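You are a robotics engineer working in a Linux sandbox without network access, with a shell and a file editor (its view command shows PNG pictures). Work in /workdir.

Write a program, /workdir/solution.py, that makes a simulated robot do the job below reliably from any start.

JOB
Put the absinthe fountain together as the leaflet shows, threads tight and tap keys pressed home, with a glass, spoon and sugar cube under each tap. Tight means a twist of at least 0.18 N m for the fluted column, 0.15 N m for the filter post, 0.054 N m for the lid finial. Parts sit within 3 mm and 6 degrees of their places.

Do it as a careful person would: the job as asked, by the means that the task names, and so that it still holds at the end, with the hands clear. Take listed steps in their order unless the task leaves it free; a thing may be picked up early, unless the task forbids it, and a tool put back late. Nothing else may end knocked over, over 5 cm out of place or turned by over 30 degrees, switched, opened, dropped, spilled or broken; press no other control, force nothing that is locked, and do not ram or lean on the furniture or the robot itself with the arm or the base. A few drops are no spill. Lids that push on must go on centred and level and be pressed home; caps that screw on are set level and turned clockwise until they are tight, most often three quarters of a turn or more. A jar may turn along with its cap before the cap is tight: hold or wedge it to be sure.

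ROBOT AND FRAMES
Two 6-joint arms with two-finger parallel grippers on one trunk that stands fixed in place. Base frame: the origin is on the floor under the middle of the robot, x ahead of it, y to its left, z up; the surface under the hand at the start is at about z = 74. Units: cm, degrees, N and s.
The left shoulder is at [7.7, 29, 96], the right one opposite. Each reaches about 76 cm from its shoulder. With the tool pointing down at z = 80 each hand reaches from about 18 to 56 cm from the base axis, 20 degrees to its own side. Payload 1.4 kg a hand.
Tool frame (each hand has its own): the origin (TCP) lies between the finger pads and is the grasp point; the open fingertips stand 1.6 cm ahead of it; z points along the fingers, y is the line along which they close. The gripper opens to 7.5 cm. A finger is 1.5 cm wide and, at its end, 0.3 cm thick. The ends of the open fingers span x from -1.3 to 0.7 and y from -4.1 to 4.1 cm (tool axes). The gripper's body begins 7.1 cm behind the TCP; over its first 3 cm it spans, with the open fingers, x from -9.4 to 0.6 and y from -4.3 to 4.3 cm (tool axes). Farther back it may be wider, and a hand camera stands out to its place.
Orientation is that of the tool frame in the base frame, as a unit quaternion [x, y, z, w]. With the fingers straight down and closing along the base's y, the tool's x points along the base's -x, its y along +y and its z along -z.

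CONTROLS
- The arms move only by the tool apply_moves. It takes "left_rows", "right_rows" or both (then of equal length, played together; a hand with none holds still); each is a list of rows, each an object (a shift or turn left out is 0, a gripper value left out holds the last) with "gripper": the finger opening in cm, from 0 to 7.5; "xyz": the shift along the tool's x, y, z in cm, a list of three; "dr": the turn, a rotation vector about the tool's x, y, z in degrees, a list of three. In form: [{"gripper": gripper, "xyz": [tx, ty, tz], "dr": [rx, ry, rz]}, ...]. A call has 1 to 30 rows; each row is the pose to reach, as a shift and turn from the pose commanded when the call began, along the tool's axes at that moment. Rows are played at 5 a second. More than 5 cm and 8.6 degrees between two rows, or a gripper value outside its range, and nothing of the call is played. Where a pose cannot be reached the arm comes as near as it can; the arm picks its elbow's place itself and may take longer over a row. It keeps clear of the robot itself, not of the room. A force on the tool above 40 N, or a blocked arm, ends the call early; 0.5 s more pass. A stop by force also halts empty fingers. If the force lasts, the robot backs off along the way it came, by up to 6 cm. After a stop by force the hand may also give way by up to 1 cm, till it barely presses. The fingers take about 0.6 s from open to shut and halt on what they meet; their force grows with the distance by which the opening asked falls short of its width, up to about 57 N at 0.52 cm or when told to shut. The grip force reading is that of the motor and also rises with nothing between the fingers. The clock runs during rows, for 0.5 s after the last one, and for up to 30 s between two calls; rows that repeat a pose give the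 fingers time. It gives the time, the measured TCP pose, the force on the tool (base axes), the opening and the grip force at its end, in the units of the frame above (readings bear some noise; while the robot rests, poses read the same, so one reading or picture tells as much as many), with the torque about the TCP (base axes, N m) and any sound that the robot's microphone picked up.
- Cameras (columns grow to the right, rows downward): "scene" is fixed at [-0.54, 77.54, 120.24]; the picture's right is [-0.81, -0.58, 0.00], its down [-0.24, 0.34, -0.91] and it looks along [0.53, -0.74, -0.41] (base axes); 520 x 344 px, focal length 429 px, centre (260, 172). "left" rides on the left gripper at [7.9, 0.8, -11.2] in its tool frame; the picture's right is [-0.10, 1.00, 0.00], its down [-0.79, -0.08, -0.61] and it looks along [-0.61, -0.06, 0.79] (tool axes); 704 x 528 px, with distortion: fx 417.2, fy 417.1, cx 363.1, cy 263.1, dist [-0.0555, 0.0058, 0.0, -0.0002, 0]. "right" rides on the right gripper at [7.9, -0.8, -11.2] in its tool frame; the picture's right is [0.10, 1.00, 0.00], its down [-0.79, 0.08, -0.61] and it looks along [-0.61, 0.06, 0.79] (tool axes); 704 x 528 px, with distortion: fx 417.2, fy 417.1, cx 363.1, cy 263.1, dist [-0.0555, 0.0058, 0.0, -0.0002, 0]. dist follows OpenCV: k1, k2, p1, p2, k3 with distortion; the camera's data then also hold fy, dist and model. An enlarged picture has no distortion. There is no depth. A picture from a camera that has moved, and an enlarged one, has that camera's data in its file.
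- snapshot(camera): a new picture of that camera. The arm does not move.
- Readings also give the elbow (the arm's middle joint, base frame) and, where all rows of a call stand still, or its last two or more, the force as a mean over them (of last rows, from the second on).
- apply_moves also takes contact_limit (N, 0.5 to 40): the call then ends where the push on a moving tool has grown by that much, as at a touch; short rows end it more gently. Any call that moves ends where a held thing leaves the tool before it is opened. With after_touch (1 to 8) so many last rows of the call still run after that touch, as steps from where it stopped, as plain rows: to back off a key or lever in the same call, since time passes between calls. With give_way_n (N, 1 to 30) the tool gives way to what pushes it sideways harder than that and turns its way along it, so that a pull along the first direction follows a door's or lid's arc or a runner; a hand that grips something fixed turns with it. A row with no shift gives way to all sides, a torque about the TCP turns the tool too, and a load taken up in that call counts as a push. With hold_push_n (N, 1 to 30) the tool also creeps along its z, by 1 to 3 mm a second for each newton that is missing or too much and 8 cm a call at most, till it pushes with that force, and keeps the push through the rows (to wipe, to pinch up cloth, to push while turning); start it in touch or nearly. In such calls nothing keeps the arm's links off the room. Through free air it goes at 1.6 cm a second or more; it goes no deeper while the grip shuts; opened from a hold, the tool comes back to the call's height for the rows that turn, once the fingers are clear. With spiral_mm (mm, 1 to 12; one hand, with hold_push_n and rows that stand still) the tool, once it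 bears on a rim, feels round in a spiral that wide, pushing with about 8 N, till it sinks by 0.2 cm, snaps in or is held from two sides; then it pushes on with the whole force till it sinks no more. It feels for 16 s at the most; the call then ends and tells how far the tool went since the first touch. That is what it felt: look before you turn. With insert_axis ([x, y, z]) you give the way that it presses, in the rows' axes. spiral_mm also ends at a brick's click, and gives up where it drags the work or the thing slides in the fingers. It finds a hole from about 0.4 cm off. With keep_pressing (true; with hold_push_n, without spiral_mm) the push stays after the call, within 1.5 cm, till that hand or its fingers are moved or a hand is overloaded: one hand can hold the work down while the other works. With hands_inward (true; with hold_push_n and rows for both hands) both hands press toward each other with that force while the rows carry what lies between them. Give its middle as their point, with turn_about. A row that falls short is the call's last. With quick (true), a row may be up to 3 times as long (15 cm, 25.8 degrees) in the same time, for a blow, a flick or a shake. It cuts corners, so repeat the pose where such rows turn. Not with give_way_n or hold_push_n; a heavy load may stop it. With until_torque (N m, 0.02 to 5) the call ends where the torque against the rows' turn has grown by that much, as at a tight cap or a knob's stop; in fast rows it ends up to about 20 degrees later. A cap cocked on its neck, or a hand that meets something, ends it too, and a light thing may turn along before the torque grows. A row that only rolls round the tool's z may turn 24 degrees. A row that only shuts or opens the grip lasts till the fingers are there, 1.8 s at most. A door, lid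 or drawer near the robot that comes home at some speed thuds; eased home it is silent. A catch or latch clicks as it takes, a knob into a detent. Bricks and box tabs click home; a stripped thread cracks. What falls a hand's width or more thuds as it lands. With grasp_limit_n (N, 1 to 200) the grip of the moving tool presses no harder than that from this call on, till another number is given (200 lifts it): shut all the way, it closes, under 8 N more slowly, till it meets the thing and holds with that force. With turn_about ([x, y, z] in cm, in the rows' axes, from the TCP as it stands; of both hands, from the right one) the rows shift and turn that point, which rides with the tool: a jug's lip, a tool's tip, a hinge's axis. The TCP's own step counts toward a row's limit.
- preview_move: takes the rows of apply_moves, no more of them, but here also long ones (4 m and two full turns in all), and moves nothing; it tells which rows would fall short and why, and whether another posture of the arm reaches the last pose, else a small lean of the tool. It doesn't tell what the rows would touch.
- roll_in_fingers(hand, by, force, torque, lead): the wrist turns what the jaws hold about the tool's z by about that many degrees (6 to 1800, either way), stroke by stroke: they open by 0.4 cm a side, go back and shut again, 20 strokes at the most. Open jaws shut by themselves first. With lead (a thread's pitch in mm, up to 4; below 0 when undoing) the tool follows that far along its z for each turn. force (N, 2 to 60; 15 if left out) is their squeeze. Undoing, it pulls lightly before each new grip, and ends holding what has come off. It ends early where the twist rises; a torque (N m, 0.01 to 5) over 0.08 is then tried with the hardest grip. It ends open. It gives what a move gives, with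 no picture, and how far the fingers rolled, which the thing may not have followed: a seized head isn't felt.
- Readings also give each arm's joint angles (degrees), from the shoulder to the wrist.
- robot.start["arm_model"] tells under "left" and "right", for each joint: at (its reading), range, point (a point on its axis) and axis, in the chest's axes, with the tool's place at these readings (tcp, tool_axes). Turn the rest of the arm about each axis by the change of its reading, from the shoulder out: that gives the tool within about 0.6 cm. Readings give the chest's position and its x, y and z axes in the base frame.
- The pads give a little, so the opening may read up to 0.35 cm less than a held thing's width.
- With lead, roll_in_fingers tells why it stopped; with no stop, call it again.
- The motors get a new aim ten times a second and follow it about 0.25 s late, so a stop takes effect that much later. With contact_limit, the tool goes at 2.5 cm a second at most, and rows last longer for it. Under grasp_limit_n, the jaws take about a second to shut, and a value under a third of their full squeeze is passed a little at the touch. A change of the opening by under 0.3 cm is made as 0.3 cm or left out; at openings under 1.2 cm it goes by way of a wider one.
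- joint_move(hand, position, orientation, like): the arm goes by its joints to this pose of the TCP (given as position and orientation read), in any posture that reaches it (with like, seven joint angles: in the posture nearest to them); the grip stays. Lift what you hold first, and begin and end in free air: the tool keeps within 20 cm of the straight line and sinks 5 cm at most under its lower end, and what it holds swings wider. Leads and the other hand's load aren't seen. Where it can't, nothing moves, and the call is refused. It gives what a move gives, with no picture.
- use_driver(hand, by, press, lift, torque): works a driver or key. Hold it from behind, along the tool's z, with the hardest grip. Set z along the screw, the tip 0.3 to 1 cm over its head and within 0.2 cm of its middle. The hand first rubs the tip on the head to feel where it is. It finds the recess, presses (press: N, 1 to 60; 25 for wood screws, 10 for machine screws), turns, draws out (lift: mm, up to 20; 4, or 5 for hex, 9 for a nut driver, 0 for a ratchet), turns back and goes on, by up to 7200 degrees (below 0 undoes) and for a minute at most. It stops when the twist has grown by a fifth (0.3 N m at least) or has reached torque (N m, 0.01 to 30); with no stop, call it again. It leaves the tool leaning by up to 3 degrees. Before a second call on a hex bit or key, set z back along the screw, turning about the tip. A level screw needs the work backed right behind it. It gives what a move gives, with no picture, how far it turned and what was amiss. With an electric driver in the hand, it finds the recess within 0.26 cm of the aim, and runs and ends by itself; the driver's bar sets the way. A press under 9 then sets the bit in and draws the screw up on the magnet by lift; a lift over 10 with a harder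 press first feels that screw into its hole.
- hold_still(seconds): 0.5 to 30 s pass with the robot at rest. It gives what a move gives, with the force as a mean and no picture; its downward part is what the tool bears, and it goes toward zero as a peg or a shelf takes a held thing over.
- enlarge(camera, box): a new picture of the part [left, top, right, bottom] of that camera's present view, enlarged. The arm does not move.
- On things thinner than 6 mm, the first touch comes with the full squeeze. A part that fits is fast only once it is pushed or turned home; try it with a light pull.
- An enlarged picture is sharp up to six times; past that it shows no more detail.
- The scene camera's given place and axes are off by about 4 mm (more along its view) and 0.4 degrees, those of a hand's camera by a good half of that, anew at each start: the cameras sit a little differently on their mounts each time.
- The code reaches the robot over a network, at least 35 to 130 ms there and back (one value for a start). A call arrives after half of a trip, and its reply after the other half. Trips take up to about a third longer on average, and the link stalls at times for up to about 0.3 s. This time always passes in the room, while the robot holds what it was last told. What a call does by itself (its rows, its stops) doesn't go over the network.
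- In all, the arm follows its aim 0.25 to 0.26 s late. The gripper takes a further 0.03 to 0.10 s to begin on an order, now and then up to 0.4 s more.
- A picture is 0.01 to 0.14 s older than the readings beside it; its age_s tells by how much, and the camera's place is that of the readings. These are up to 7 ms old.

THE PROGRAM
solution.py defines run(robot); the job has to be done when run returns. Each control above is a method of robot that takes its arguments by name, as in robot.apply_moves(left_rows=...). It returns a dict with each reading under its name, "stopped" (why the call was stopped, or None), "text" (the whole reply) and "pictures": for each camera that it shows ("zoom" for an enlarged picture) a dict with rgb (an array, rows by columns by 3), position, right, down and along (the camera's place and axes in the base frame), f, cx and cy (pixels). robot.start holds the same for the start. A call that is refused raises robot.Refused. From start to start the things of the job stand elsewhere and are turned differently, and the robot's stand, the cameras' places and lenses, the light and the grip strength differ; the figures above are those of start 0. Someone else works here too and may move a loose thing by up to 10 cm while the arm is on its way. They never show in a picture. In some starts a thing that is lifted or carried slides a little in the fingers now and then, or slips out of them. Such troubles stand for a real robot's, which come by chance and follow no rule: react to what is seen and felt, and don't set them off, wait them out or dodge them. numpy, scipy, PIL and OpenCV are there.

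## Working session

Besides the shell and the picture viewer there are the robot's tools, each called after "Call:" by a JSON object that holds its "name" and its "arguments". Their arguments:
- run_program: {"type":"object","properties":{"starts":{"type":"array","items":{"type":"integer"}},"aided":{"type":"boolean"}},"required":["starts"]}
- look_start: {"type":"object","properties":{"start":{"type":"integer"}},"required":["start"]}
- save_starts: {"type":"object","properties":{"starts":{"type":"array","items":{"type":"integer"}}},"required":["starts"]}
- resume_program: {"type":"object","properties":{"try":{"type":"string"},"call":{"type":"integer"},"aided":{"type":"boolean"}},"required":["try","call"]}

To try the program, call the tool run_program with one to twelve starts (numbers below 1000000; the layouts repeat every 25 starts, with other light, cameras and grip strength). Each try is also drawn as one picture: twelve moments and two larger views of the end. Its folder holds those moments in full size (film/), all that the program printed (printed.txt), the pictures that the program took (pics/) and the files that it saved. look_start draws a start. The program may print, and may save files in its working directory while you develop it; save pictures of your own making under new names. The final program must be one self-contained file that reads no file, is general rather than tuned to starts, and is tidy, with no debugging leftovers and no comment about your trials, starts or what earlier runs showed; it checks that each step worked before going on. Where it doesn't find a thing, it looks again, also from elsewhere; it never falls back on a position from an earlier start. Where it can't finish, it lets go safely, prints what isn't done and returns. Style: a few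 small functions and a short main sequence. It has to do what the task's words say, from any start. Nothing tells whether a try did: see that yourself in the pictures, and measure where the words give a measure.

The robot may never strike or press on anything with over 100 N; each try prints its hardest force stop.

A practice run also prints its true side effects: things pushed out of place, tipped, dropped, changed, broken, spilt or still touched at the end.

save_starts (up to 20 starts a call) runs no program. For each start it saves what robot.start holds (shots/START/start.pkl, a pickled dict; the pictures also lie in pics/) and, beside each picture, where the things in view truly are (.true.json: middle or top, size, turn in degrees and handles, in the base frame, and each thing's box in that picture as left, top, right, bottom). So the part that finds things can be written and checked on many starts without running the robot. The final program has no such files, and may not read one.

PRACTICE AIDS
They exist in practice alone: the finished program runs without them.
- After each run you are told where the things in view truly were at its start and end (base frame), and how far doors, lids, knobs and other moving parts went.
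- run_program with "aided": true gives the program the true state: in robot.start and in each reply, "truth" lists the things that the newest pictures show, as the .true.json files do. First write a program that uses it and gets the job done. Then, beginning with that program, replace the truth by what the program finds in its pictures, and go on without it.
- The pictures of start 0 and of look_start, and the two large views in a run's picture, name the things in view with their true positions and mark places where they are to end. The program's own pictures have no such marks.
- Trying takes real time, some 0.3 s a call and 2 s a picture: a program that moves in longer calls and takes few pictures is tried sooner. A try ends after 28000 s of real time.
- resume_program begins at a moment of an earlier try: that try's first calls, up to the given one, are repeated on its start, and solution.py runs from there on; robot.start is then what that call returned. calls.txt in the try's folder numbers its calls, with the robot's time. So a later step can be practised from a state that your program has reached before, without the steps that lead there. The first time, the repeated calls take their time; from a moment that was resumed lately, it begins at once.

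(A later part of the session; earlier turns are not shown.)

```bash
cd /workdir; cat src/a_head.py src/b_shapes.py
```

```text
"""Puts the absinthe fountain together.

Every part has a small solid model. The models' edges are fitted to the camera pictures, and one
Kalman filter holds the places of the parts together with the errors of the arms and cameras.
Lengths are in cm, angles in degrees, forces in N; poses are 4 x 4 matrices.
"""
import itertools

import cv2
import numpy as np
from scipy.spatial import ConvexHull, cKDTree
from scipy.spatial.transform import Rotation

cv2.setNumThreads(1)
RNG = np.random.default_rng(0)
TABLE = 74.0
UP = np.array([0.0, 0.0, 1.0])


class Failed(Exception):
    """A step did not work out."""


# ---------------------------------------------------------------- poses

def norm(v):
    return float(np.linalg.norm(v))


def unit(v):
    return v / np.maximum(np.linalg.norm(v, axis=-1, keepdims=True), 1e-9)


def pose(p=(0, 0, 0), turn=(0, 0, 0)):
    """The pose at p, turned by a rotation vector."""
    T = np.eye(4)
    T[:3, :3] = cv2.Rodrigues(np.radians(np.asarray(turn, float)))[0]
    T[:3, 3] = p
    return T


def spin(angle):
    return pose(turn=(0, 0, angle))


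def rise(height):
    return pose((0, 0, height))


def inv(T):
    out = np.eye(4)
    out[:3, :3] = T[:3, :3].T
    out[:3, 3] = -T[:3, :3].T @ T[:3, 3]
    return out


def apply(T, points):
    return np.asarray(points, float) @ T[:3, :3].T + T[:3, 3]


def moved(T, p):
    """T with its origin at p."""
    out = T.copy()
    out[:3, 3] = p
    return out


def turn_of(T):
    return Rotation.from_matrix(T[:3, :3]).as_rotvec(degrees=True)


def twist(x):
    """The pose for a small turn x[:3] and shift x[3:]."""
    return pose(x[3:], x[:3])


def untwist(T):
    return np.r_[turn_of(T), T[:3, 3]]


def adjoint(T):
    """Carries a twist from T's own axes to its parent's."""
    R, (x, y, z) = T[:3, :3], T[:3, 3]
    A = np.zeros((6, 6))
    A[:3, :3] = A[3:, 3:] = R
    A[3:, :3] = np.radians([[0, -z, y], [z, 0, -x], [-y, x, 0]]) @ R
    return A


def heading(v):
    return np.degrees(np.arctan2(v[1], v[0]))


def wrap(angle, period=360):
    return (angle + period / 2) % period - period / 2


def lean(T):
    """How far T's z is from upright."""
    return np.degrees(np.arccos(np.clip(T[2, 2], -1, 1)))


def aimed(p, yaw, pitch, roll=0):
    """The tool at p, heading along yaw and pointing pitch below the horizon."""
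    return pose(p, (0, 0, yaw)) @ pose(turn=(0, 90 + pitch, 0)) @ spin(roll)


# ---------------------------------------------------------------- solid models

def along(a, b, step):
    """Points spread over the line from a to b."""
    n = max(1, int(round(norm(np.subtract(b, a)) / step)))
    return np.asarray(a, float) + np.outer((np.arange(n) + 0.5) / n, np.subtract(b, a))


def circle(r, z=0.0, x=0.0, y=0.0, n=40):
    a = np.linspace(0, 2 * np.pi, n + 1)
    return np.c_[x + r * np.cos(a), y + r * np.sin(a), np.full(n + 1, z)]


class Lathe:
    """A turned solid. Its outline (r, z) runs from the bottom outward, up and back in."""

    def __init__(self, outline, at=None, step=0.2):
        self.at, self.step = np.eye(4) if at is None else at, step
        self.outline = rz = np.array(outline, float)
        run = np.diff(rz, axis=0)
        self.normals = unit(np.c_[run[:, 1], -run[:, 0]])
        faces = np.r_[self.normals[:1], self.normals, self.normals[-1:]]
        rings = []
        for (r, z), a, b in zip(rz, faces, faces[1:]):
            if r > 0.1:
                out = circle(1, n=int(np.clip(6.3 * r / step, 14, 80)))[:-1]
                rings.append(np.c_[out * r + z * UP, np.cross(UP, out), out * a[0] + a[1] * UP,
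                                   out * b[0] + b[1] * UP, np.full(len(out), a @ b < 0.8)])
        self.creases = np.concatenate(rings)
        sides = [(along(a, b, step), n, unit(b - a)) for a, b, n in zip(rz, rz[1:], self.normals) if abs(n[0]) > 0.3]
        self.sides = np.concatenate([np.c_[p, np.tile(np.r_[n, t], (len(p), 1))] for p, n, t in sides])

    def limbs(self, eye):
        """Where the round sides turn away from the eye: points, directions, normals."""
        r, z, nr, nz, tr, tz = self.sides.T
        c = (nr * r - nz * (eye[2] - z)) / (nr * (norm(eye[:2]) + 1e-6))
        out = []
        for sign in (1, -1):
            a = np.arctan2(eye[1], eye[0]) + sign * np.arccos(np.clip(c, -1, 1))
            x, y = np.cos(a), np.sin(a)
            out.append(np.c_[r * x, r * y, z, tr * x, tr * y, tz, nr * x, nr * y, nz][abs(c) < 1])
        return np.concatenate(out)

    def hides(self, points, eye):
        d = eye - points
        (r0, z0), (r1, z1) = self.outline[:-1].T, self.outline[1:].T
        px, py, pz, dx, dy, dz = np.c_[points, d].T[:, :, None]
        dz1 = np.where(abs(z1 - z0) < 1e-4, 1e-4, z1 - z0)
        u0, du = (pz - z0) / dz1, dz / dz1
        ra, rb = r0 + (r1 - r0) * u0, (r1 - r0) * du
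        a, b, c = dx * dx + dy * dy - rb * rb, px * dx + py * dy - ra * rb, px * px + py * py - ra * ra
        root = b * b - a * c
        t = (-b + np.sqrt(abs(root)) * np.array([1, -1])[:, None, None]) / (a + 1e-12)
        return ((root > 0) & (t > 0) & (t < 1) & (abs(u0 + t * du - 0.5) <= 0.5)).any((0, 2))

    def surface(self, step):
        rz = np.concatenate([along(a, b, step) for a, b in zip(self.outline, self.outline[1:])] + [self.outline])
        return np.concatenate([circle(r, z, n=int(6.3 * r / step) + 4) for r, z in rz])


class Hull:
    """A convex solid round some corners. Without `sharp`, only its outline shows."""

    def __init__(self, corners, step=0.2, sharp=True):
        self.at, self.hull = np.eye(4), ConvexHull(np.array(corners, float))
        self.planes = np.unique(self.hull.equations.round(6), axis=0)
        creases = []
        for i, face in enumerate(self.hull.simplices):
            for k, j in enumerate(self.hull.neighbors[i]):
                n, m = self.hull.equations[[i, j], :3]
                if j > i and n @ m < 0.9999:
                    a, b = self.hull.points[np.delete(face, k)]
                    p = along(a, b, step)
                    creases.append(np.c_[p, np.tile(np.r_[unit(b - a), n, m, sharp and n @ m < 0.6], (len(p), 1))])
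        self.creases = np.concatenate(creases)

    def limbs(self, eye):
        return np.zeros((0, 9))

    def gap(self, points):
        """About how far the points lie outside."""
        return (points @ self.planes[:, :3].T + self.planes[:, 3]).max(-1)

    def hides(self, points, eye):
        here, there = (x @ self.planes[:, :3].T + self.planes[:, 3] for x in (points, eye))
        t = here / (here - there + 1e-12)
        enter, leave = np.where(here > there, t, 0).max(1), np.where(here < there, t, 1).min(1)
        return (np.maximum(enter, 0) < np.minimum(leave, 1))

    def surface(self, step):
        out = []
        for a, b, c in self.hull.points[self.hull.simplices]:
            n = int(max(norm(a - b), norm(a - c), norm(b - c)) / step) + 1
            u, v = np.mgrid[:n + 1, :n + 1].reshape(2, -1) / n
            out.append((a + np.outer(u, b - a) + np.outer(v, c - a))[u + v < 1.001])
        return np.concatenate(out)


class Mark:
    """A line drawn on a face that looks along normal."""

    def __init__(self, line, normal=UP, step=0.2):
        self.at, line = np.eye(4), np.array(line, float)
        runs = [(along(a, b, step), unit(b - a)) for a, b in zip(line, line[1:])]
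        self.creases = np.concatenate([np.c_[p, np.tile(np.r_[t, normal, normal, 1], (len(p), 1))] for p, t in runs])

    def limbs(self, eye):
        return np.zeros((0, 9))

    def hides(self, points, eye):
        return np.zeros(len(points), bool)

    def surface(self, step):
        return self.creases[:, :3]


def box(x, y, z, step=0.2, sharp=True):
    return Hull(list(itertools.product(x, y, z)), step, sharp)


def thinned(points, step):
    return points[np.unique((points / step).round(), axis=0, return_index=True)[1]]


class Shape:
    """Several solids that make up one thing. Pieces in `bulk` take up room but show no edges."""

    def __init__(self, *pieces, bulk=(), clear=False, step=0.5):
        self.pieces, self.solids, self.clear = pieces, pieces + tuple(bulk), clear
        self.cloud = thinned(np.concatenate([apply(s.at, s.surface(step)) for s in self.solids]), step * 0.8)
        self.middle = (self.cloud.min(0) + self.cloud.max(0)) / 2
        self.radius = np.linalg.norm(self.cloud - self.middle, axis=1).max()

    def hides(self, points, eye):
        """Which points it hides from the eye (both in its own axes)."""
        hidden = np.zeros(len(points), bool)
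        rays = unit(points - eye)
        near = np.linalg.norm(np.cross(self.middle - eye, rays), axis=1) < self.radius + 0.3
        if near.any() and not self.clear:
            for s in self.solids:
                hidden[near] |= s.hides(apply(inv(s.at), points[near]), apply(inv(s.at), eye))
        return hidden

    def edges(self, eye):
        """The edge points that the eye sees, and the edges' directions there."""
        out = []
        for s in self.pieces:
            local, c = apply(inv(s.at), eye), s.creases
            a, b = (((local - c[:, :3]) * c[:, k:k + 3]).sum(1) > 0 for k in (6, 9))
            keep = (a != b) | ((c[:, 12] > 0) & (a | self.clear))
            e = np.r_[np.c_[c[:, :6], unit(c[:, 6:9] + c[:, 9:12])][keep], s.limbs(local)]
            out.append(np.c_[apply(s.at, e[:, :3]), e[:, 3:6] @ s.at[:3, :3].T, e[:, 6:] @ s.at[:3, :3].T])
        e = np.concatenate(out)
        e = e[~self.hides(e[:, :3] + 0.04 * e[:, 6:], eye)]
        return e[:, :3], e[:, 3:6]


def spoon_shape():
    half = [(-4.6, 0), (-3.15, 1.12), (-0.4, 1.65), (0.4, 1.65), (3.15, 1.12), (4.2, 0.45), (9.5, 0.67), (10.15, 0.2)]
    rim = [(x, y, 0.2) for x, y in half] + [(x, -y, 0.2) for x, y in half[::-1]]
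    slots = [Mark([(s * x + d, -w, 0.2), (s * x + d, w, 0.2)], step=0.4)
             for x, w in ((0.5, 1.0), (1.5, 0.9), (2.4, 0.6)) for s in (1, -1) for d in (0.1, -0.1)]
    blade = Hull([(x, s * y, z) for x, y in half[:6] for s in (1, -1) for z in (0, 0.15)])
    return Shape(Mark(rim), *slots, bulk=[blade, box((4.2, 10), (-0.45, 0.45), (0, 0.15))])


def crosspiece_shape():
    tap = [(0, 0.1), (0.25, 0.1), (0.3, 1.0), (0.87, 1.3), (0.87, 3), (0.43, 3), (0.43, 1.6), (0, 1.6)]
    hub = [(0.46, 0), (1.7, 0), (1.7, 2.88), (1.58, 3), (0.46, 3), (0.46, 0)]
    arms = [Lathe([(0.35, 1.8), (0.35, 9.1)], pose((0, 0, 2.2), (0, 90 * s, 0)), 0.35) for s in (1, -1)]
    return Shape(Lathe(hub), Lathe(tap, pose((10, 0, 0))), Lathe(tap, pose((-10, 0, 0))), *arms)


SHAPES = {
    "plinth": Shape(box((-15, 15), (-5.5, 5.5), (0, 1.6), 0.5), Mark(circle(3, 1.6, 10), step=0.5),
                    Mark(circle(3, 1.6, -10), step=0.5), Lathe([(0.39, 1.6), (0.39, 4.9), (0.3, 5), (0, 5)]), step=0.8),
    "foot": Shape(Lathe([(0.46, 0), (2.9, 0), (2.9, 0.3), (2, 0.5), (1.3, 1.1), (1.3, 2.2), (0.46, 2.2), (0.46, 0)])),
    "column": Shape(Lathe([(0, 0), (1.4, 0), (1.4, 0.4), (1.15, 0.65), (1.15, 10), (1.4, 10), (1.4, 10.6), (0.38, 10.6),
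                           (0.39, 17.45), (0.28, 17.6), (0, 17.6)], step=0.25)),
    "knop": Shape(Lathe([(0.46, 0), (1.2, 0), (1.5, 0.17), (1.6, 0.45), (1.6, 1.1), (1.5, 1.38), (1.15, 1.56), (0.46, 1.6),
                         (0.46, 0)])),
    "crosspiece": crosspiece_shape(),
    "gasket": Shape(Lathe([(0.46, 0), (1.8, 0), (1.8, 0.5), (0.46, 0.5), (0.46, 0)])),
    "stand": Shape(Lathe([(0, 0), (1.5, 0), (1.5, 0.5), (0.8, 0.5), (0.8, 1.4), (0.35, 1.4), (0.35, 2.2), (0, 2.2)])),
    "bowl": Shape(Lathe([(2.4, 0), (3.5, 0.45), (4.25, 1.3), (4.95, 4), (4.9, 4.8), (4.5, 8.2), (4.5, 9), (4.2, 9), (4.2, 8.9)],
                        step=0.35), clear=True),
    "post": Shape(Lathe([(0.42, 1), (0.42, 0), (1.2, 0), (1.2, 0.3), (0.85, 0.3), (0.85, 5.9), (1.3, 6), (1.3, 7.35),
                         (1.15, 7.5), (0, 7.5)])),
    "lid": Shape(Lathe([(0, 0), (4.05, 0), (4.05, 0.6), (4.65, 0.6), (4.65, 0.75), (3.2, 1.55), (0.9, 2.2), (0.9, 3.4),
                        (0.3, 3.4), (0.3, 4.3), (0.2, 4.4), (0, 4.4)], step=0.25)),
    "finial": Shape(Lathe([(0.32, 1), (0.32, 0), (1.15, 0), (1.15, 1.2), (0.6, 1.4), (0.82, 1.7), (0.88, 2), (0.75, 2.35),
                           (0.45, 2.72), (0, 3)], step=0.12)),
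    "key": Shape(Lathe([(0, 0), (0.25, 0), (0.39, 0.25), (0.39, 1.3), (0.7, 1.3), (0.7, 1.6), (0, 1.6)], step=0.12),
                 box((-1.1, 1.1), (-0.38, 0.38), (1.6, 3), 0.12), step=0.4),
    "saucer": Shape(Lathe([(0, 0), (2.9, 0), (2.9, 1.4), (2.65, 1.4), (2.65, 0.3), (0, 0.3)], step=0.3)),
    "glass": Shape(Lathe([(2.4, 0.1), (0.7, 0.5), (0.55, 1), (0.55, 2), (1.3, 2.7), (1.6, 3.5), (1.4, 4.6), (1.5, 5.1), (2.35, 6.3),
                          (2.65, 7.8), (3.05, 10.5), (2.9, 10.5), (2.9, 10.4)], step=0.3), clear=True),
    "spoon": spoon_shape(),
    "sugar": Shape(box((-0.8, 0.8), (-0.8, 0.8), (0, 1.5), 0.12)),
    "rack": Shape(box((-9.5, 9.5), (-2.5, 2.5), (0, 1.8), 0.4), Mark(circle(0.46, 1.8, 3.5, n=14)),
                  Mark(circle(0.46, 1.8, 7.5, n=14)),
                  bulk=[Lathe([(0.35, 1.8), (0.35, 2.8), (0, 2.8)], pose((x, 0, 0))) for x in (-2.2, -7.3)], step=0.7),
}
```

```bash
cd /workdir; cat src/c_arm.py src/d_filter.py src/e_vision.py
```

```text
# ---------------------------------------------------------------- the arms' geometry
# side is 1 for the left arm and -1 for the right; poses here are relative to the shoulder.

LIMITS = np.array([[-148, 173], [-88, 118], [2, 175], [-88, 88], [2, 178], [-118, 118]], float)
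HOME_ANGLES = np.array([0, 0, 90, 90, 90, 0], float)
JOINT_POINTS = np.array([[0, 0, 0], [2, 0, 0], [2, 0, 26.4], [26.5, 0, 32.4], [26.5, 0, 25], [26.5, 0, 20]])
HOME_TOOL = pose((22.1, 0, 8.37), (0, 180, 0))
LINK_WEIGHTS = [(1, (2, 0, 13), 12), (2, (14, 0, 31), 10), (3, (27, 0, 27), 4.5), (4, (26.5, 0, 22), 4), (5, (26, 0, 16), 7)]


def joint_axes(side):
    return np.array([[0, 0, -side], [0, 1, 0], [0, 1, 0], [0, 1, 0], [side, 0, 0], [0, 0, side]], float)


def links(side, q):
    """How each link lies, as a motion from the home posture."""
    T, out = np.eye(4), []
    for point, axis, angle in zip(JOINT_POINTS, joint_axes(side), q - HOME_ANGLES):
        step = pose(turn=axis * angle)
        step[:3, 3] = point - step[:3, :3] @ point
        T = T @ step
        out.append(T)
    return np.array(out)


def forward(side, q):
    return links(side, q)[-1] @ HOME_TOOL


def joint_lines(side, frames):
    """A point on each joint's axis, and that axis."""
    return (np.einsum("nij,nj->ni", frames[:, :3, :3], JOINT_POINTS) + frames[:, :3, 3],
            np.einsum("nij,nj->ni", frames[:, :3, :3], joint_axes(side)))


def levers(side, q, point=(0, 0, 0)):
    """How a point in tool axes moves per radian of each joint; also each joint's torque per force there."""
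    frames = links(side, q)
    points, axes = joint_lines(side, frames)
    return np.cross(axes, apply(frames[-1] @ HOME_TOOL, point) - points)


def gravity_torques(side, q):
    frames, torques = links(side, q), np.zeros(6)
    points, axes = joint_lines(side, frames)
    for link, centre, weight in LINK_WEIGHTS:
        torques[:link + 1] -= weight * np.cross(axes, apply(frames[link], centre) - points)[:link + 1, 2] / 100
    return torques


def inverse(side, T):
    """The joint angles for a tool pose, or None beyond the arm's length."""
    x, z = T[:3, 0], T[:3, 2]
    wrist = T[:3, 3] - 4.4 * x - 16.63 * z
    h = np.arctan2(wrist[1], wrist[0])
    c, s = np.cos(h), np.sin(h)
    dip = (np.arctan2(c * z[0] + s * z[1], z[2]) + 1) % (2 * np.pi) - 1
    u, v = np.hypot(*wrist[:2]) - 2 - 7.4 * np.sin(dip), wrist[2] - 7.4 * np.cos(dip)
    upper, fore = 26.4, np.hypot(24.5, 6)
    bend = (u * u + v * v - upper ** 2 - fore ** 2) / (2 * upper * fore)
    if abs(bend) > 0.99:
        return None
    bend = np.arccos(bend)
    q2 = np.arctan2(u, v) - np.arctan2(fore * np.sin(bend), upper + fore * np.cos(bend))
    q3 = bend + np.arctan2(6, 24.5)
    x0 = np.array([c * np.cos(dip), s * np.cos(dip), -np.sin(dip)])
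    q5 = np.pi / 2 + side * np.arcsin(np.clip(c * z[1] - s * z[0], -1, 1))
    return np.degrees([-side * h, q2, q3, dip - q2 - q3, q5, side * np.arctan2(T[:3, 1] @ x0, x @ x0)])


def finger_hulls(sign):
    """One finger in tool axes, with its pad at y = 0."""
    tip = [(0.75, 0, 1.6), (0.75, 0.15, 1.6), (-0.3, 0, 1.6), (-0.3, 0.15, 1.6)]
    waist = [(0.75, 0, -1.3), (0.75, 0.62, -1.3), (-2.9, 0, -1.3), (-2.7, 0.5, -1.3)]
    knee = [(0.75, 0.05, -3.5), (0.75, 1.6, -3.5), (-4.9, 0.05, -3.5), (-4.7, 1.3, -3.5)]
    root = [(0.8, 0.2, -7), (0.8, 2.35, -7), (0.8, 2.35, -5.3), (-9.3, 0.2, -5.4), (-9.3, 2.35, -5.6), (-9.3, 2.35, -7),
            (-9.3, 0.2, -7)]
    return [Hull(np.array(a + b) * (1, sign, 1), 2) for a, b in ((tip, waist), (waist, knee), (knee, root))]


def rod(a, b, r):
    """A six-sided bar from a to b."""
    a, b = np.array(a, float), np.array(b, float)
    u = unit(np.cross(b - a, (0.1, 1, 0.2)))
    ring = circle(r * 1.08, n=6)[:-1, :2] @ [u, unit(np.cross(b - a, u))]
    return Hull(np.r_[a + ring, b + ring], 5)


def balls(hull, step, radius):
    """Points over a hull's surface, each with the room that it needs."""
    points = thinned(hull.surface(step / 2), step)
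    return np.c_[np.r_[points, hull.hull.points], np.full(len(points) + len(hull.hull.points), radius)]


FINGERS = {s: Shape(bulk=finger_hulls(s), step=2) for s in (1, -1)}
PALM = Shape(bulk=[box((-9.4, 1), (-4.3, 4.3), (-10.5, -6.2), 5), rod((-4.4, 0, -10), (-4.4, 0, -20), 2.9)], step=2)
STALK = Shape(bulk=[rod((-1.5, 0, -12), (8, 0, -12), 0.7),
                    Hull([(8.7 + x, y, -11.9 + z) for x, z in ((1.7, 0), (0, 1.7), (-1.7, 0), (0, -1.7)) for y in (-2, 2)], 5)],
              step=2)
LINKS = {1: Shape(bulk=[rod((2, 0, -8), (2, 0, 28), 4.5)], step=4), 2: Shape(bulk=[rod((0, 0, 29), (28, 0, 32.4), 4)], step=4),
         3: Shape(bulk=[rod((26.5, 0, 34), (26.5, 0, 25), 3.6), rod((29, 0, 25), (36.3, 0, 25), 3.2)], step=3)}
FINGER_BALLS = np.concatenate([balls(h, *x) for h, x in zip(FINGERS[1].solids, ((0.45, 0), (0.7, 0.1), (1.4, 0.4)))])
PALM_BALLS = np.concatenate([balls(h, 1.6, 0.5) for h in PALM.solids + STALK.solids])
LINK_BALLS = {k: np.concatenate([balls(h, 3, 1.5) for h in LINKS[k].solids]) for k in (2, 3)}


# ---------------------------------------------------------------- what the robot believes

class Filter:
    """The joint uncertainty of all estimates. Each member owns some numbers and corrects itself."""

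    def __init__(self):
        self.members, self.cov = [], np.zeros((0, 0))

    def add(self, member, spread):
        n = len(self.cov)
        member.slots = np.arange(n, n + len(spread))
        self.members.append(member)
        self.cov = np.pad(self.cov, (0, len(spread)))
        self.reset(member.slots, spread)

    def reset(self, slots, spread):
        """Forgets what was known of some numbers; spread holds deviations or a covariance."""
        self.cov[slots, :] = self.cov[:, slots] = 0
        self.cov[np.ix_(slots, slots)] = np.diag(np.square(spread)) if np.ndim(spread) == 1 else spread

    def loosen(self, slots, spread):
        self.cov[slots, slots] += np.square(spread)

    def relative(self, body, base):
        """body's pose in base's axes, and how its twist depends on the filter's numbers."""
        T, H = body.pose, np.zeros((6, len(self.cov)))
        for member, sign in ((body, 1), (base, -1)):
            while member is not None:
                H[:, member.slots] += sign * member.jacobian()
                member = member.parent
        return (T if base is None else inv(base.pose) @ T), adjoint(inv(T)) @ H

    def update(self, H, weight, pull):
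        """Takes in a measurement of H's twist, given as an information matrix and vector."""
        PH = self.cov @ H.T
        gain = PH @ np.linalg.inv(np.eye(len(H)) + weight @ H @ PH)
        self.cov -= gain @ weight @ PH.T
        self.cov = (self.cov + self.cov.T) / 2
        step = gain @ pull
        for member in self.members:
            member.correct(step[member.slots])


class Body:
    """A part or a camera, at a pose relative to what carries it."""

    def __init__(self, belief, kind, local, spread, parent=None):
        self.belief, self.kind, self.shape = belief, kind, SHAPES.get(kind)
        self.local, self.parent = local, parent
        belief.add(self, spread)

    @property
    def pose(self):
        return self.local if self.parent is None else self.parent.pose @ self.local

    @property
    def position(self):
        return self.pose[:3, 3]

    def jacobian(self):
        return adjoint(self.pose)

    def correct(self, step):
        self.local = self.local @ twist(step)

    def put(self, parent, local, spread):
        """From now on it rides on parent; spread is its uncertainty in the parent's axes."""
        self.parent, self.local = parent, local
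        A = adjoint(moved(local, 0)).T
        self.belief.reset(self.slots, A @ np.diag(np.square(spread)) @ A.T)


class Joints:
    """An arm's true posture, and so its tool's pose: the readings plus fixed offsets, sag and play."""

    OFFSETS = np.array([0.6, 0.5, 0.5, 3.5, 3.5, 3.5])
    PLAY = np.array([0.06, 0.04, 0.04, 0.07, 0.1, 0.1])
    SAG = np.array([0, 0.045, 0.035, 0.28, 0.6, 0.5])
    BACKLASH = np.array([0.1, 0, 0, 0, 0, 0])

    def __init__(self, belief, side, shoulder):
        self.belief, self.side, self.parent = belief, side, shoulder
        self.offsets, self.play, self.lag, self.read = np.zeros(6), np.zeros(6), np.zeros(6), HOME_ANGLES
        belief.add(self, np.r_[self.OFFSETS, self.PLAY])

    def sense(self, read, torques=0):
        """Takes new readings. The play of a joint is forgotten as far as it has moved."""
        kept, slots = np.exp(-abs(read - self.read) / 4), self.slots[6:]
        self.belief.cov[slots, :] *= kept[:, None]
        self.belief.cov[:, slots] *= kept
        self.belief.loosen(slots, self.PLAY * np.sqrt(1 - kept ** 2))
        self.lag = np.clip(self.lag + self.read - read, -self.BACKLASH, self.BACKLASH)
        self.read, self.play, self.torques = read, self.play * kept, torques
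        self.sag = self.sag_at(read)
        self.correct(np.zeros(12))

    def sag_at(self, q):
        return self.SAG * (gravity_torques(self.side, q) + self.torques)

    def correct(self, step):
        self.offsets, self.play = self.offsets + step[:6], self.play + step[6:]
        self.angles = self.read + self.offsets + self.sag + self.play + self.lag
        self.frames = links(self.side, self.angles)

    def reading_for(self, q):
        """What the joints will read when they truly stand at q."""
        return q - self.offsets - self.sag_at(q) - self.play * np.exp(-abs(q - self.angles) / 4) - self.lag

    @property
    def pose(self):
        return self.parent.pose @ self.frames[-1] @ HOME_TOOL

    def jacobian(self):
        points, axes = joint_lines(self.side, self.frames)
        return adjoint(self.parent.pose) @ np.tile(np.r_[axes.T, np.radians(np.cross(points, axes)).T], 2)


# ---------------------------------------------------------------- fitting models to pictures

class Picture:
    """A picture with its lens; camera is the body that took it."""

    def __init__(self, data, camera):
        self.rgb, self.camera, self.f = data["rgb"], camera, data["f"]
        self.centre, self.warp = np.array([data["cx"], data["cy"]]) - 0.5, data.get("dist", (0, 0))[:2]
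        self.size, self.slopes = np.array(self.rgb.shape[1::-1]), None

    def project(self, points):
        """Pixels of points given in the camera's axes."""
        xy = points[..., :2] / np.maximum(points[..., 2:], 0.01)
        r2 = np.minimum((xy * xy).sum(-1, keepdims=True), 2)
        return xy * (1 + self.warp[0] * r2 + self.warp[1] * r2 * r2) * self.f + self.centre

    def rays(self, pixels):
        seen = xy = (np.asarray(pixels, float) - self.centre) / self.f
        for _ in range(5):
            r2 = (xy * xy).sum(-1, keepdims=True)
            xy = seen / (1 + self.warp[0] * r2 + self.warp[1] * r2 * r2)
        return np.concatenate([xy, np.ones_like(xy[..., :1])], -1)

    def inside(self, pixels, margin=3):
        return ((pixels > margin) & (pixels < self.size - 1 - margin)).all(-1)

    def find_slopes(self, image=None, blur=0.9):
        image = np.log(self.rgb + np.float32(25)) if image is None else image
        image = cv2.GaussianBlur(image, (0, 0), blur)
        self.slopes = [cv2.Sobel(image, cv2.CV_32F, *d) for d in ((1, 0), (0, 1))]
        self.grain = 0.02 + 2 * np.median(np.hypot(*[s[::4, ::4] for s in self.slopes]))

    def edge_strength(self, pixels, normals, offsets):
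        """For each pixel and offset along its normal: how clear an edge runs across, from 0 to 1."""
        if self.slopes is None:
            self.find_slopes()
        across, lengthwise = 0, 0
        nx, ny = normals.astype(np.float32).T[:, :, None, None]
        for shift in (-1.5, 0, 1.5):
            at = ((pixels + shift * normals[:, ::-1] * (1, -1))[:, None] + normals[:, None] * offsets[:, None])
            gx, gy = (np.atleast_3d(cv2.remap(s, at.astype(np.float32), None, cv2.INTER_LINEAR)) for s in self.slopes)
            across, lengthwise = across + gx * nx + gy * ny, lengthwise + gy * nx - gx * ny
        across, lengthwise = (np.sqrt((x * x).mean(-1)) / 3 for x in (across, lengthwise))
        return np.maximum(across - lengthwise, 0) / (across + self.grain), across


def visible_edges(picture, shape, T, blockers):
    """The shape's edges at T (camera axes): pixels, normals, and how a twist moves them across."""
    points, runs = shape.edges(inv(T)[:3, 3])
    seen = apply(T, points)
    keep = picture.inside(picture.project(seen)) & (seen[:, 2] > 3)
    for other, there in blockers:
        back = inv(there)
        keep[keep] = ~other.hides(apply(back, seen[keep]), back[:3, 3])
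    points, runs, seen = points[keep], runs[keep], seen[keep]
    pixels = picture.project(seen)
    slopes = np.stack([picture.project(seen + 0.01 * axis) - pixels for axis in T[:3, :3].T], -1) / 0.01
    normals = unit(np.einsum("nij,nj->ni", slopes, runs))[:, ::-1] * (1, -1)
    shifts = np.einsum("ni,nij->nj", normals, slopes)
    return pixels, normals, np.c_[np.radians(np.cross(points, shifts)), shifts]


def best_twist(table, offsets, J, start, cov):
    """Searches the likely twists for the one that lays most model edges on picture edges."""
    values, vectors = np.linalg.eigh(cov)
    root = vectors * np.sqrt(np.maximum(values, 1e-12))
    rows, pitch = np.arange(len(J)), offsets[1] - offsets[0]
    best = np.linalg.solve(root, start)[None]
    reach = np.sqrt(((J @ root) ** 2).sum(1).mean())
    for width, count in ((1.2, 700), (0.45, 300), (0.2, 200), (0.08, 150)):
        soft = cv2.GaussianBlur(table, (0, 1), max(0.6, 0.15 * width * reach / pitch))
        tries = np.r_[best, best[RNG.integers(len(best), size=count)] + width * RNG.normal(size=(count, 6))]
        columns = np.clip(((tries @ root.T - start) @ J.T - offsets[0]) / pitch + 0.5, 0, len(offsets) - 1)
        gain = (soft[rows, columns.astype(int)].mean(1) - soft.mean()) * np.exp(-0.02 * (tries ** 2).sum(1))
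        best = tries[np.argsort(-gain)[:4]]
    return root @ best[0]


class Fit:
    """Fits a shape that is expected at T (camera axes), with covariance cov of its twist."""

    def __init__(self, picture, shape, T, cov, blockers=(), rounds=3):
        self.pose, self.twist, self.score, self.count = T, np.zeros(6), 0.0, 0
        depth = max(apply(T, shape.middle)[2], 5)
        tight = max(0.6, 0.018 * picture.f / depth)
        prior = np.linalg.inv(cov + 1e-8 * np.eye(6))
        for step in range(rounds):
            pixels, normals, J = visible_edges(picture, shape, self.pose, blockers)
            self.count = len(J)
            if self.count < 12:
                self.count = 0
                return
            doubt = np.sqrt(((J @ cov) * J).sum(1).mean())
            reach = 5 * tight + min(110, 3.5 * doubt * (1, 0.15, 0)[min(step, 2)])
            offsets = np.linspace(-reach, reach, 2 * int(min(reach / 0.7, 45)) + 1)
            table, raw = picture.edge_strength(pixels, normals, offsets)
            start = self.twist
            if step < 2 and doubt > tight * (1, 6)[step]:
                self.twist = best_twist(table, offsets, J, start, cov if step == 0 else cov * 0.03 + np.outer(start, start))
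            self.settle(table, raw, offsets, J, start, prior, tight)
            self.pose = T @ twist(self.twist)
        floor = np.diag(np.square([0.25, 0.25, 0.25, 0, 0, 0]))
        sight = unit(inv(self.pose)[:3, 3] - shape.middle)
        floor[3:, 3:] = (0.012 + 0.15 * depth / picture.f) ** 2 * np.eye(3) + (0.008 * depth) ** 2 * np.outer(sight, sight)
        floor = adjoint(pose(shape.middle)) @ floor @ adjoint(pose(shape.middle)).T
        damping = np.linalg.inv(np.eye(6) + self.weight @ floor)
        self.weight, self.pull = damping @ self.weight, damping @ self.pull

    def settle(self, table, raw, offsets, J, start, prior, tight):
        """Draws the model's edges to the nearest clear ridges of the table."""
        left, mid, right = raw[:, :-2], raw[:, 1:-1], raw[:, 2:]
        pitch = offsets[1] - offsets[0]
        ridges = offsets[1:-1] + pitch * np.clip((left - right) / (2 * (left + right - 2 * mid) - 1e-9), -0.5, 0.5)
        clear = table[:, 1:-1] ** 2 * ((mid > left) & (mid >= right))
        for width in max(tight, pitch * 0.6) * np.array([2.5, 1.8, 1.3, 1, 1, 1]):
            share = clear * np.exp(-0.5 * ((ridges - (J @ (self.twist - start))[:, None]) / width) ** 2)
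            total = share.sum(1)
            goal = (share * ridges).sum(1) / (total + 1e-9) + J @ start
            trust = total / (total + 0.12)
            weighted = J.T * trust * min(1, 40 / len(J)) / tight ** 2
            self.weight, self.pull = weighted @ J, weighted @ goal
            self.twist = np.linalg.solve(self.weight + prior, self.pull)
        self.score = float(trust.mean())
```

```bash
cd /workdir; cat src/f_motion.py src/g_world.py src/h_find.py
```

```text
# ---------------------------------------------------------------- moving the arms

STIFFNESS = np.radians([80, 78, 80, 11, 10, 10])  # N m per degree
DEAD_BAND = np.array([0.12, 0.4, 0.22, 0.17, 0.18, 0.19])
SLAB = box((-20, 16), (-46, 46), (78, 88), 50)
WIDE = 7.5


def camera_pose(data):
    T = pose(data["position"])
    T[:3, :3] = Rotation.from_matrix(np.c_[data["right"], data["down"], data["along"]]).as_matrix()
    return T


class Arm:
    """One arm. Its methods take true poses and joint angles, and make up for the arm's errors."""

    def __init__(self, world, name, side):
        self.world, self.name, self.side = world, name, side
        start, belief = world.robot.start, world.belief
        self.origin = pose((6, 30 * side, 96))
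        self.shoulder = Body(belief, "shoulder", self.origin, [0.5, 0.8, 0.5, 1.2, 0.8, 0.6])
        self.tool = Joints(belief, side, self.shoulder)
        self.held, self.bias, self.squeeze = None, np.zeros(6), 200
        self.sense(start)
        self.command = self.tool.read
        mount = inv(self.origin @ forward(side, self.command)) @ camera_pose(start["pictures"][name])
        self.camera = Body(belief, name, mount, [0.25, 0.25, 0.25, 0.12, 0.12, 0.12], self.tool)

    @property
    def other(self):
        return next(arm for arm in self.world.arms if arm is not self)

    def sense(self, reply):
        q = np.delete(reply[self.name + "_joint angles"], 2)
        miss = reply[self.name + "_position"] - (self.origin @ forward(self.side, q))[:3, 3]
        q = q + np.degrees(np.linalg.pinv(levers(self.side, q).T) @ miss)
        self.opening = reply[self.name + "_grip_width"]
        self.tool.sense(q, -self.torques(q, 0))

    def torques(self, q, push):
        """The joint torques that bear the held thing and push down with that force."""
        if self.held is None:
            return levers(self.side, q) @ UP * -push / 100
        centre = apply(self.held.local, self.held.shape.middle)
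        return levers(self.side, q, centre) @ UP * (WEIGHTS.get(self.held.kind, 0) - push) / 100

    def solve(self, T):
        """The joint angles for a tool pose, or None if it is out of reach."""
        q = inverse(self.side, inv(self.shoulder.pose) @ T)
        return q if q is not None and self.slack(q) > 0 else None

    def slack(self, q):
        """How many degrees are left to the nearest joint limit or singular posture."""
        q = q - self.tool.offsets
        return min((q - LIMITS[:, 0]).min() - 2, (LIMITS[:, 1] - q).min() - 2, q[2] - 24, 72 - abs(q[4] - 90))

    def pose_at(self, q):
        return self.shoulder.pose @ forward(self.side, q)

    def bodywork(self):
        """The arm's shapes, and where they are."""
        T = self.tool.pose
        return ([(FINGERS[s], T @ pose((0, s * self.opening / 2, 0))) for s in (1, -1)] + [(PALM, T), (STALK, T)]
                + [(shape, self.shoulder.pose @ self.tool.frames[k]) for k, shape in LINKS.items()])

    def play(self, commands, opening=None, **options):
        """Sends joint commands as rows, with more rows between those that lie far apart."""
        rows, last = [], self.command
        for q in commands:
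            step = untwist(inv(forward(self.side, last)) @ forward(self.side, q))
            rows += list(np.linspace(last, q, int(max(norm(step[:3]) / 7.5, norm(step[3:]) / 4.4)) + 2)[1:])
            last = q
        grip = {} if opening is None else {"gripper": float(np.clip(opening, 0, WIDE))}
        for chunk in np.array_split(rows, (len(rows) + 29) // 30):
            steps = [untwist(inv(forward(self.side, self.command)) @ forward(self.side, q)) for q in chunk]
            reply = self.world.robot.apply_moves(
                **{self.name + "_rows": [{"xyz": list(s[3:]), "dr": list(s[:3]), **grip} for s in steps]}, **options)
            for arm in self.world.arms:
                arm.sense(reply)
            self.command = self.tool.read if reply["stopped"] else chunk[-1]
            if reply["stopped"]:
                raise Failed(reply["stopped"])
        return reply

    def follow(self, path, push=0, opening=None, **options):
        """Goes through true joint angles. The commands lead by the joints' friction and by the load."""
        commands, last, lead = [], self.tool.angles, np.zeros(6)
        for q, force in zip(path, np.broadcast_to(push, len(path))):
            lead, last = np.clip(lead + (q - last) * 2.5, -DEAD_BAND, DEAD_BAND), q
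            commands.append(self.tool.reading_for(q) + lead + self.bias + self.torques(q, force) / STIFFNESS)
        return self.play(commands, opening, **options)

    def line(self, start, goal, step=1.0):
        """Joint angles along the straight way between two poses, or None."""
        turn, shift = turn_of(inv(start) @ goal), goal[:3, 3] - start[:3, 3]
        n = int(max(norm(shift), norm(turn) / 4) / step) + 1
        path = [self.solve(moved(start @ pose(turn=turn * t), start[:3, 3] + shift * t)) for t in np.arange(1, n + 1) / n]
        return None if any(q is None for q in path) else path

    def slide(self, goal, step=1.0, push=0, **options):
        """Goes straight to a pose nearby."""
        path = self.line(self.tool.pose, goal, step)
        if path is None:
            raise Failed("a place is out of reach")
        return self.follow(path + path[-1:], push, **options)

    def settle(self, goal, point=(0, 0, 0), near=0.07, tries=5):
        """Corrects the pose in free air till a point of the tool is where it should be."""
        for attempt in range(tries):
            miss = apply(goal, point) - apply(self.tool.pose, point)
            if norm(miss * (1, 1, 0.5)) < near and norm(turn_of(inv(goal) @ self.tool.pose)) < 0.6:
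                return
            self.slide(goal)
            error = self.solve(goal) - self.tool.angles
            self.bias = np.clip(self.bias + error - 0.7 * np.clip(error, -0.3, 0.3), -4, 4)

    def grip(self, opening, squeeze=None, rows=2):
        self.squeeze = squeeze or self.squeeze
        self.play([self.command] * rows, opening, grasp_limit_n=self.squeeze)

    def travel(self, goal, opening=None, speed=4.0):
        """Goes to a pose by a way that keeps clear of everything."""
        path = Space(self, opening).route(goal, speed)
        if path is None:
            raise Failed("found no free way")
        self.follow(path + path[-1:], opening=opening)


class Space:
    """What one arm has to keep clear of, with the hand opened that far and carrying a load."""

    def __init__(self, arm, opening=None, without=(), alone=False):
        self.arm = arm
        solids = [(t.shape, t.pose) for t in arm.world.things if t is not arm.held and t not in without]
        solids += [] if alone else arm.other.bodywork()
        self.tree = cKDTree(np.concatenate([apply(T, shape.cloud) for shape, T in solids] + [np.zeros((1, 3))]),
                            balanced_tree=False, compact_nodes=False)
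        self.openings = [arm.opening] + ([] if opening is None or abs(opening - arm.opening) < 0.3 else [opening])
        self.load = None if arm.held is None else apply(arm.held.local, thinned(arm.held.shape.cloud, 0.6))

    def room(self, q, openings=None):
        """The least distance to anything, up to 5 cm."""
        frames = self.arm.shoulder.pose @ links(self.arm.side, q)
        fingers = [(FINGER_BALLS + (0, w / 2, 0, 0)) * (1, s, 1, 1) for w in openings or self.openings for s in (1, -1)]
        hand = np.concatenate(fingers + [PALM_BALLS] + ([] if self.load is None else [np.pad(self.load, ((0, 0), (0, 1)))]))
        parts = [(frames[-1] @ HOME_TOOL, hand)] + [(frames[k], b) for k, b in LINK_BALLS.items()]
        points = np.concatenate([apply(T, b[:, :3]) for T, b in parts])
        radii = np.concatenate([b[:, 3] for _, b in parts])
        gaps = np.minimum(self.tree.query(points, eps=0.15, distance_upper_bound=5.5)[0], SLAB.gap(points) - 0.3)
        return min(5.0, (np.minimum(gaps, points[:, 2] - TABLE + 0.9 * (radii == 0)) - radii).min())

    def walk(self, way, length, need, speed):
        """Steps along a way (a function from 0..1 to joint angles), slowly where it is narrow; None if blocked."""
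        path, t, step = [], 0.0, 0.5
        while t < 1:
            t = min(1.0, t + step / max(length, 0.01))
            q = way(t)
            room = -1 if q is None else self.room(q)
            if room < need:
                return None
            path.append(q)
            step = np.clip(0.8 * room, 0.6, min(speed, step + 0.25 * speed, 0.7 + 0.5 * length * (1 - t)))
        return path

    def exits(self, T, q, speed):
        """Straight ways out from a pose, each as (cost, path, room at its end)."""
        room = self.room(q)
        out = [(0, [q], room)]
        back, level = -T[:3, 2], unit(-T[:3, 2] * (1, 1, 0) + 0.2 * T[:3, 0] * (1, 1, 0))
        for shift in [UP * h for h in (3, 7, 12, 19)] + [d * v for d in (5, 10) for v in (back, level)] if room < 5 else []:
            path = self.walk(lambda t: self.arm.solve(moved(T, T[:3, 3] + t * shift)), norm(shift),
                             np.clip(room - 0.25, 0.3, 1), speed)
            if path:
                out.append((norm(shift), [q] + path, self.room(path[-1])))
        return out

    def glide(self, stops, need, speed):
        """The way through some postures with all joints turning evenly, or None."""
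        path = []
        for a, b in zip(stops, stops[1:]):
            if min(self.room(a + (b - a) * t) for t in (0.5, 0.25, 0.75)) < need:
                return None
        for a, b in zip(stops, stops[1:]):
            poses = [forward(self.arm.side, q) for q in np.linspace(a, b, 5)]
            steps = [untwist(inv(x) @ y) for x, y in zip(poses, poses[1:])]
            length = 4 * max(max(norm(s[3:]), norm(s[:3]) / 1.9) for s in steps)
            part = self.walk(lambda t: a + (b - a) * t, length, need, speed)
            if part is None:
                return None
            path += part
        return path

    def route(self, goal, speed):
        arm, end = self.arm, self.arm.solve(goal)
        if end is None:
            return None
        pairs = itertools.product(self.exits(arm.tool.pose, arm.tool.angles, speed), self.exits(goal, end, speed))
        pairs = sorted(pairs, key=lambda x: x[0][0] + x[1][0])
        roomy = sorted(pairs, key=lambda x: -min(x[0][2], 3) - min(x[1][2], 3))[:3]
        for need in (2.0, 1.2, 0.7):
            tries = [(a, b, []) for a, b in pairs]
            for a, b in roomy * 12:
                middle = arm.pose_at((a[1][-1] + b[1][-1]) / 2)
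                via = arm.solve(pose(RNG.normal((-5, 0, 7), 6)) @ middle)
                tries += [] if via is None else [(a, b, [via])]
            for (_, out, first), (_, home, last), via in tries:
                between = min(first, last) >= need and self.glide([out[-1], *via, home[-1]], need, speed)
                if between:
                    return out[1:] + between + home[-2::-1]
        return None


# ---------------------------------------------------------------- the robot's picture of the world

WEIGHTS = {}
# Tool poses (x, y, z, yaw, pitch, roll) from which the left hand's camera covers its half of the table.
SURVEY = [(44, 4, 100, 0, 70, 25), (28, -4, 100, -60, 80, -25), (20, 4, 100, 30, 90, 0), (36, 14, 106, -10, 58, -15),
          (44, 28, 100, 0, 60, 25), (48, 28, 104, -30, 70, -25), (44, 28, 100, 60, 80, -25), (36, 28, 100, 60, 88, -25),
          (20, 36, 100, -30, 80, 0), (32, 44, 100, -75, 88, -25)]
PARKED = (24, 42, 103, 20, 78, 0)
UNSEEN = Shape(bulk=[box((17, 90), (-60, 60), (0, 20), 50)], step=2.5)


def mirrored(side, x, y, z, yaw, pitch, roll):
    return aimed((x, side * y, z), side * yaw, pitch, side * roll)


class World:
    """The arms, the cameras and the things on the table."""

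    def __init__(self, robot):
        self.robot, self.belief, self.things = robot, Filter(), []
        self.arms = [Arm(self, "left", 1), Arm(self, "right", -1)]
        self.scene = Body(self.belief, "scene", camera_pose(robot.start["pictures"]["scene"]), [0.4] * 5 + [0.6])

    def take(self, camera, box=None):
        """A new picture, enlarged if a box is given."""
        reply = self.robot.enlarge(camera=camera.kind, box=box) if box else self.robot.snapshot(camera=camera.kind)
        picture = Picture(next(iter(reply["pictures"].values())), camera)
        picture.postures = [(arm.tool.read, arm.opening) for arm in self.arms]
        return picture

    def park(self, arm):
        arm.travel(mirrored(arm.side, *PARKED))

    def survey(self):
        """Pictures of the whole table from both hands."""
        unseen = Body(self.belief, "unseen", rise(TABLE), np.zeros(6))
        unseen.shape, pictures = UNSEEN, []
        self.things.append(unseen)
        for arm in self.arms:
            arm.follow(np.linspace(arm.tool.angles, arm.tool.angles - (0, 11, 0, 0, 0, 0), 4), opening=0)
        for arm in sorted(self.arms, key=lambda a: a.side * a.tool.pose[1, 3]):
            self.park(arm.other)
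            for view in SURVEY:
                arm.travel(mirrored(arm.side, *view))
                pictures.append(self.take(arm.camera))
        self.things.remove(unseen)
        return pictures

    def solids(self):
        return [(t.shape, t.pose) for t in self.things] + [s for arm in self.arms for s in arm.bodywork()]

    def blockers(self, camera, thing=None):
        """What may hide something from a camera, in its axes."""
        back = inv(camera.pose)
        solids = [(t.shape, t.pose) for t in self.things if t is not thing]
        for arm in self.arms:
            solids += arm.bodywork()[:3 if arm.camera is camera else None]
        return [(shape, back @ T) for shape, T in solids]

    def measure(self, picture, thing, least=0.33, shape=None):
        """Fits a thing in a picture and, if that is convincing, corrects the estimates. Gives the fit."""
        T, H = self.belief.relative(thing, picture.camera)
        cov = H @ self.belief.cov @ H.T
        fit = Fit(picture, shape or thing.shape, T, cov, self.blockers(picture.camera, thing))
        fit.used = fit.score > least
        if fit.used:
            self.belief.update(H, fit.weight, fit.pull)
        return fit

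    def recall(self, postures):
        """Lets the arms' models stand as they stood for an earlier picture."""
        for arm, (read, opening) in zip(self.arms, postures):
            arm.tool.sense(read)
            arm.opening = opening

    def place(self, picture):
        """Notes where a picture was taken from, and which of it the arms leave free."""
        self.recall(picture.postures)
        picture.pose, picture.free = picture.camera.pose, np.ones(picture.size[::-1], np.uint8)
        for arm in self.arms:
            for shape, T in arm.bodywork()[:3 if arm.camera is picture.camera else None]:
                for solid in shape.solids:
                    corners = apply(inv(picture.pose) @ T, solid.hull.points)
                    if corners[:, 2].min() > 0.5:
                        outline = cv2.convexHull(picture.project(corners).astype(np.int32))
                        cv2.fillConvexPoly(picture.free, outline, 0)
        picture.free = cv2.erode(picture.free, np.ones((13, 13)), borderValue=0)


# ---------------------------------------------------------------- finding the things

CELL = 0.2
AREA = np.array([[12.0, -62.0], [90.0, 56.0]])


def table_grid(area, cell, z):
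    """The middles of the cells that cover an area of the table, at a height over it."""
    x, y = np.meshgrid(*(np.arange(a, b, cell) for a, b in area.T), indexing="ij")
    return np.stack([x, y, np.full_like(x, TABLE + z)], -1)


def sample(picture, image, points):
    """An image's values where points of the room show in the picture, and whether they show there."""
    seen = apply(inv(picture.pose), points)
    at = picture.project(seen).astype(np.float32)
    shown = (seen[..., 2] > 3) & (cv2.remap(picture.free, at, None, cv2.INTER_NEAREST) > 0)
    return cv2.remap(image, at, None, cv2.INTER_LINEAR), shown


def largest(mask):
    count, labels, stats, _ = cv2.connectedComponentsWithStats(mask.astype(np.uint8))
    return labels == (1 + np.argmax(stats[1:, cv2.CC_STAT_AREA]) if count > 1 else -1)


def marble(picture):
    """The largest green patch."""
    r, g, b = cv2.blur(picture.rgb, (3, 3)).astype(np.float32).transpose(2, 0, 1) + 4
    green = ((g > 1.1 * r) & (g > 1.04 * b) & (g * g > 1.22 * r * b)).astype(np.uint8)
    patch = largest(cv2.morphologyEx(green, cv2.MORPH_OPEN, np.ones((5, 5))))
    out = np.zeros(green.shape, np.float32)
    if patch.sum() > 1500:
        cv2.fillConvexPoly(out, cv2.convexHull(np.argwhere(patch)[:, ::-1]), 1)
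    return out


def find_plinth(world, pictures):
    """Finds the plinth by its colour, and lets its outline give a first idea of the arms' errors."""
    cells, masks = table_grid(AREA, 1, 1.6), [marble(p) for p in pictures]
    green, shown = np.swapaxes([sample(p, m, cells) for p, m in zip(pictures, masks)], 0, 1)
    share = (green * shown).sum(0) / (shown.sum(0) + 2)
    patch = cells[largest(share > 0.45 * share.max())][:, :2]
    if len(patch) < 100:
        raise Failed("found no plinth")
    yaw = heading(np.linalg.eigh(np.cov(patch.T))[1][:, 1])
    plinth = Body(world.belief, "plinth", pose((*patch.mean(0), TABLE), (0, 0, yaw)), [0, 0, 6, 3, 3, 0])
    outline = Shape(box((-15, 15), (-5.5, 5.5), (0, 1.6), 0.5, sharp=False), step=2)
    for picture, mask in sorted(zip(pictures, masks), key=lambda x: -x[1].sum() * x[0].pose[2, 3] ** 2):
        if mask.any():
            world.recall(picture.postures)
            picture.find_slopes(mask, 2)
            world.measure(picture, plinth, shape=outline, least=0.25)
            picture.slopes = None
    return plinth


def calibrate(world, pictures):
    """Finds the plinth, and by it the errors of the arms and cameras."""
    for picture in pictures:
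        world.place(picture)
    plinth = find_plinth(world, pictures)
    return plinth


class TopView:
    """What several pictures agree on, as seen from above at some height over the table."""

    def __init__(self, pictures, area):
        self.pictures, self.area, self.layers = pictures, area, {}

    def gather(self, z, feature):
        """The weighted mean over the pictures of some feature of their views of a level plane."""
        cells = table_grid(self.area, CELL, z)
        total, weights = None, np.full(cells.shape[:2], 0.4, np.float32)
        for picture in self.pictures:
            eye = picture.pose[:3, 3]
            part = tuple(slice(*np.clip((eye[k] + np.array([-52, 52]) - self.area[0, k]) / CELL, 0, None).astype(int)) for k in (0, 1))
            if min(cells[part].shape[:2]) < 3:
                continue
            image, shown = sample(picture, picture.soft, cells[part])
            far = np.linalg.norm(cells[part] - eye, axis=-1)
            weight = (shown * np.minimum(1, 42 / far) ** 2 * np.clip(((eye[2] - TABLE - z) / far - 0.35) / 0.3, 0, 1)).astype(np.float32)
            value = feature(image) * weight[..., None]
            total = np.zeros(cells.shape[:2] + value.shape[2:], np.float32) if total is None else total
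            total[part] += value
            weights[part] += weight
        return total / weights[..., None]

    def edges(self, z):
        if z not in self.layers:
            self.layers[z] = self.gather(z, edge_field)
        return self.layers[z]


def edge_field(image):
    """How clear an edge is at each place, as a vector at twice its normal's angle."""
    gx, gy = (cv2.Sobel(image, cv2.CV_32F, *d) for d in ((0, 1), (1, 0)))
    xx, yy, xy = (np.einsum("ijk,ijk->ij", a, b) for a, b in ((gx, gx), (gy, gy), (gx, gy)))
    return np.dstack([xx - yy, 2 * xy]) / (xx + yy + 0.25)[..., None]
```

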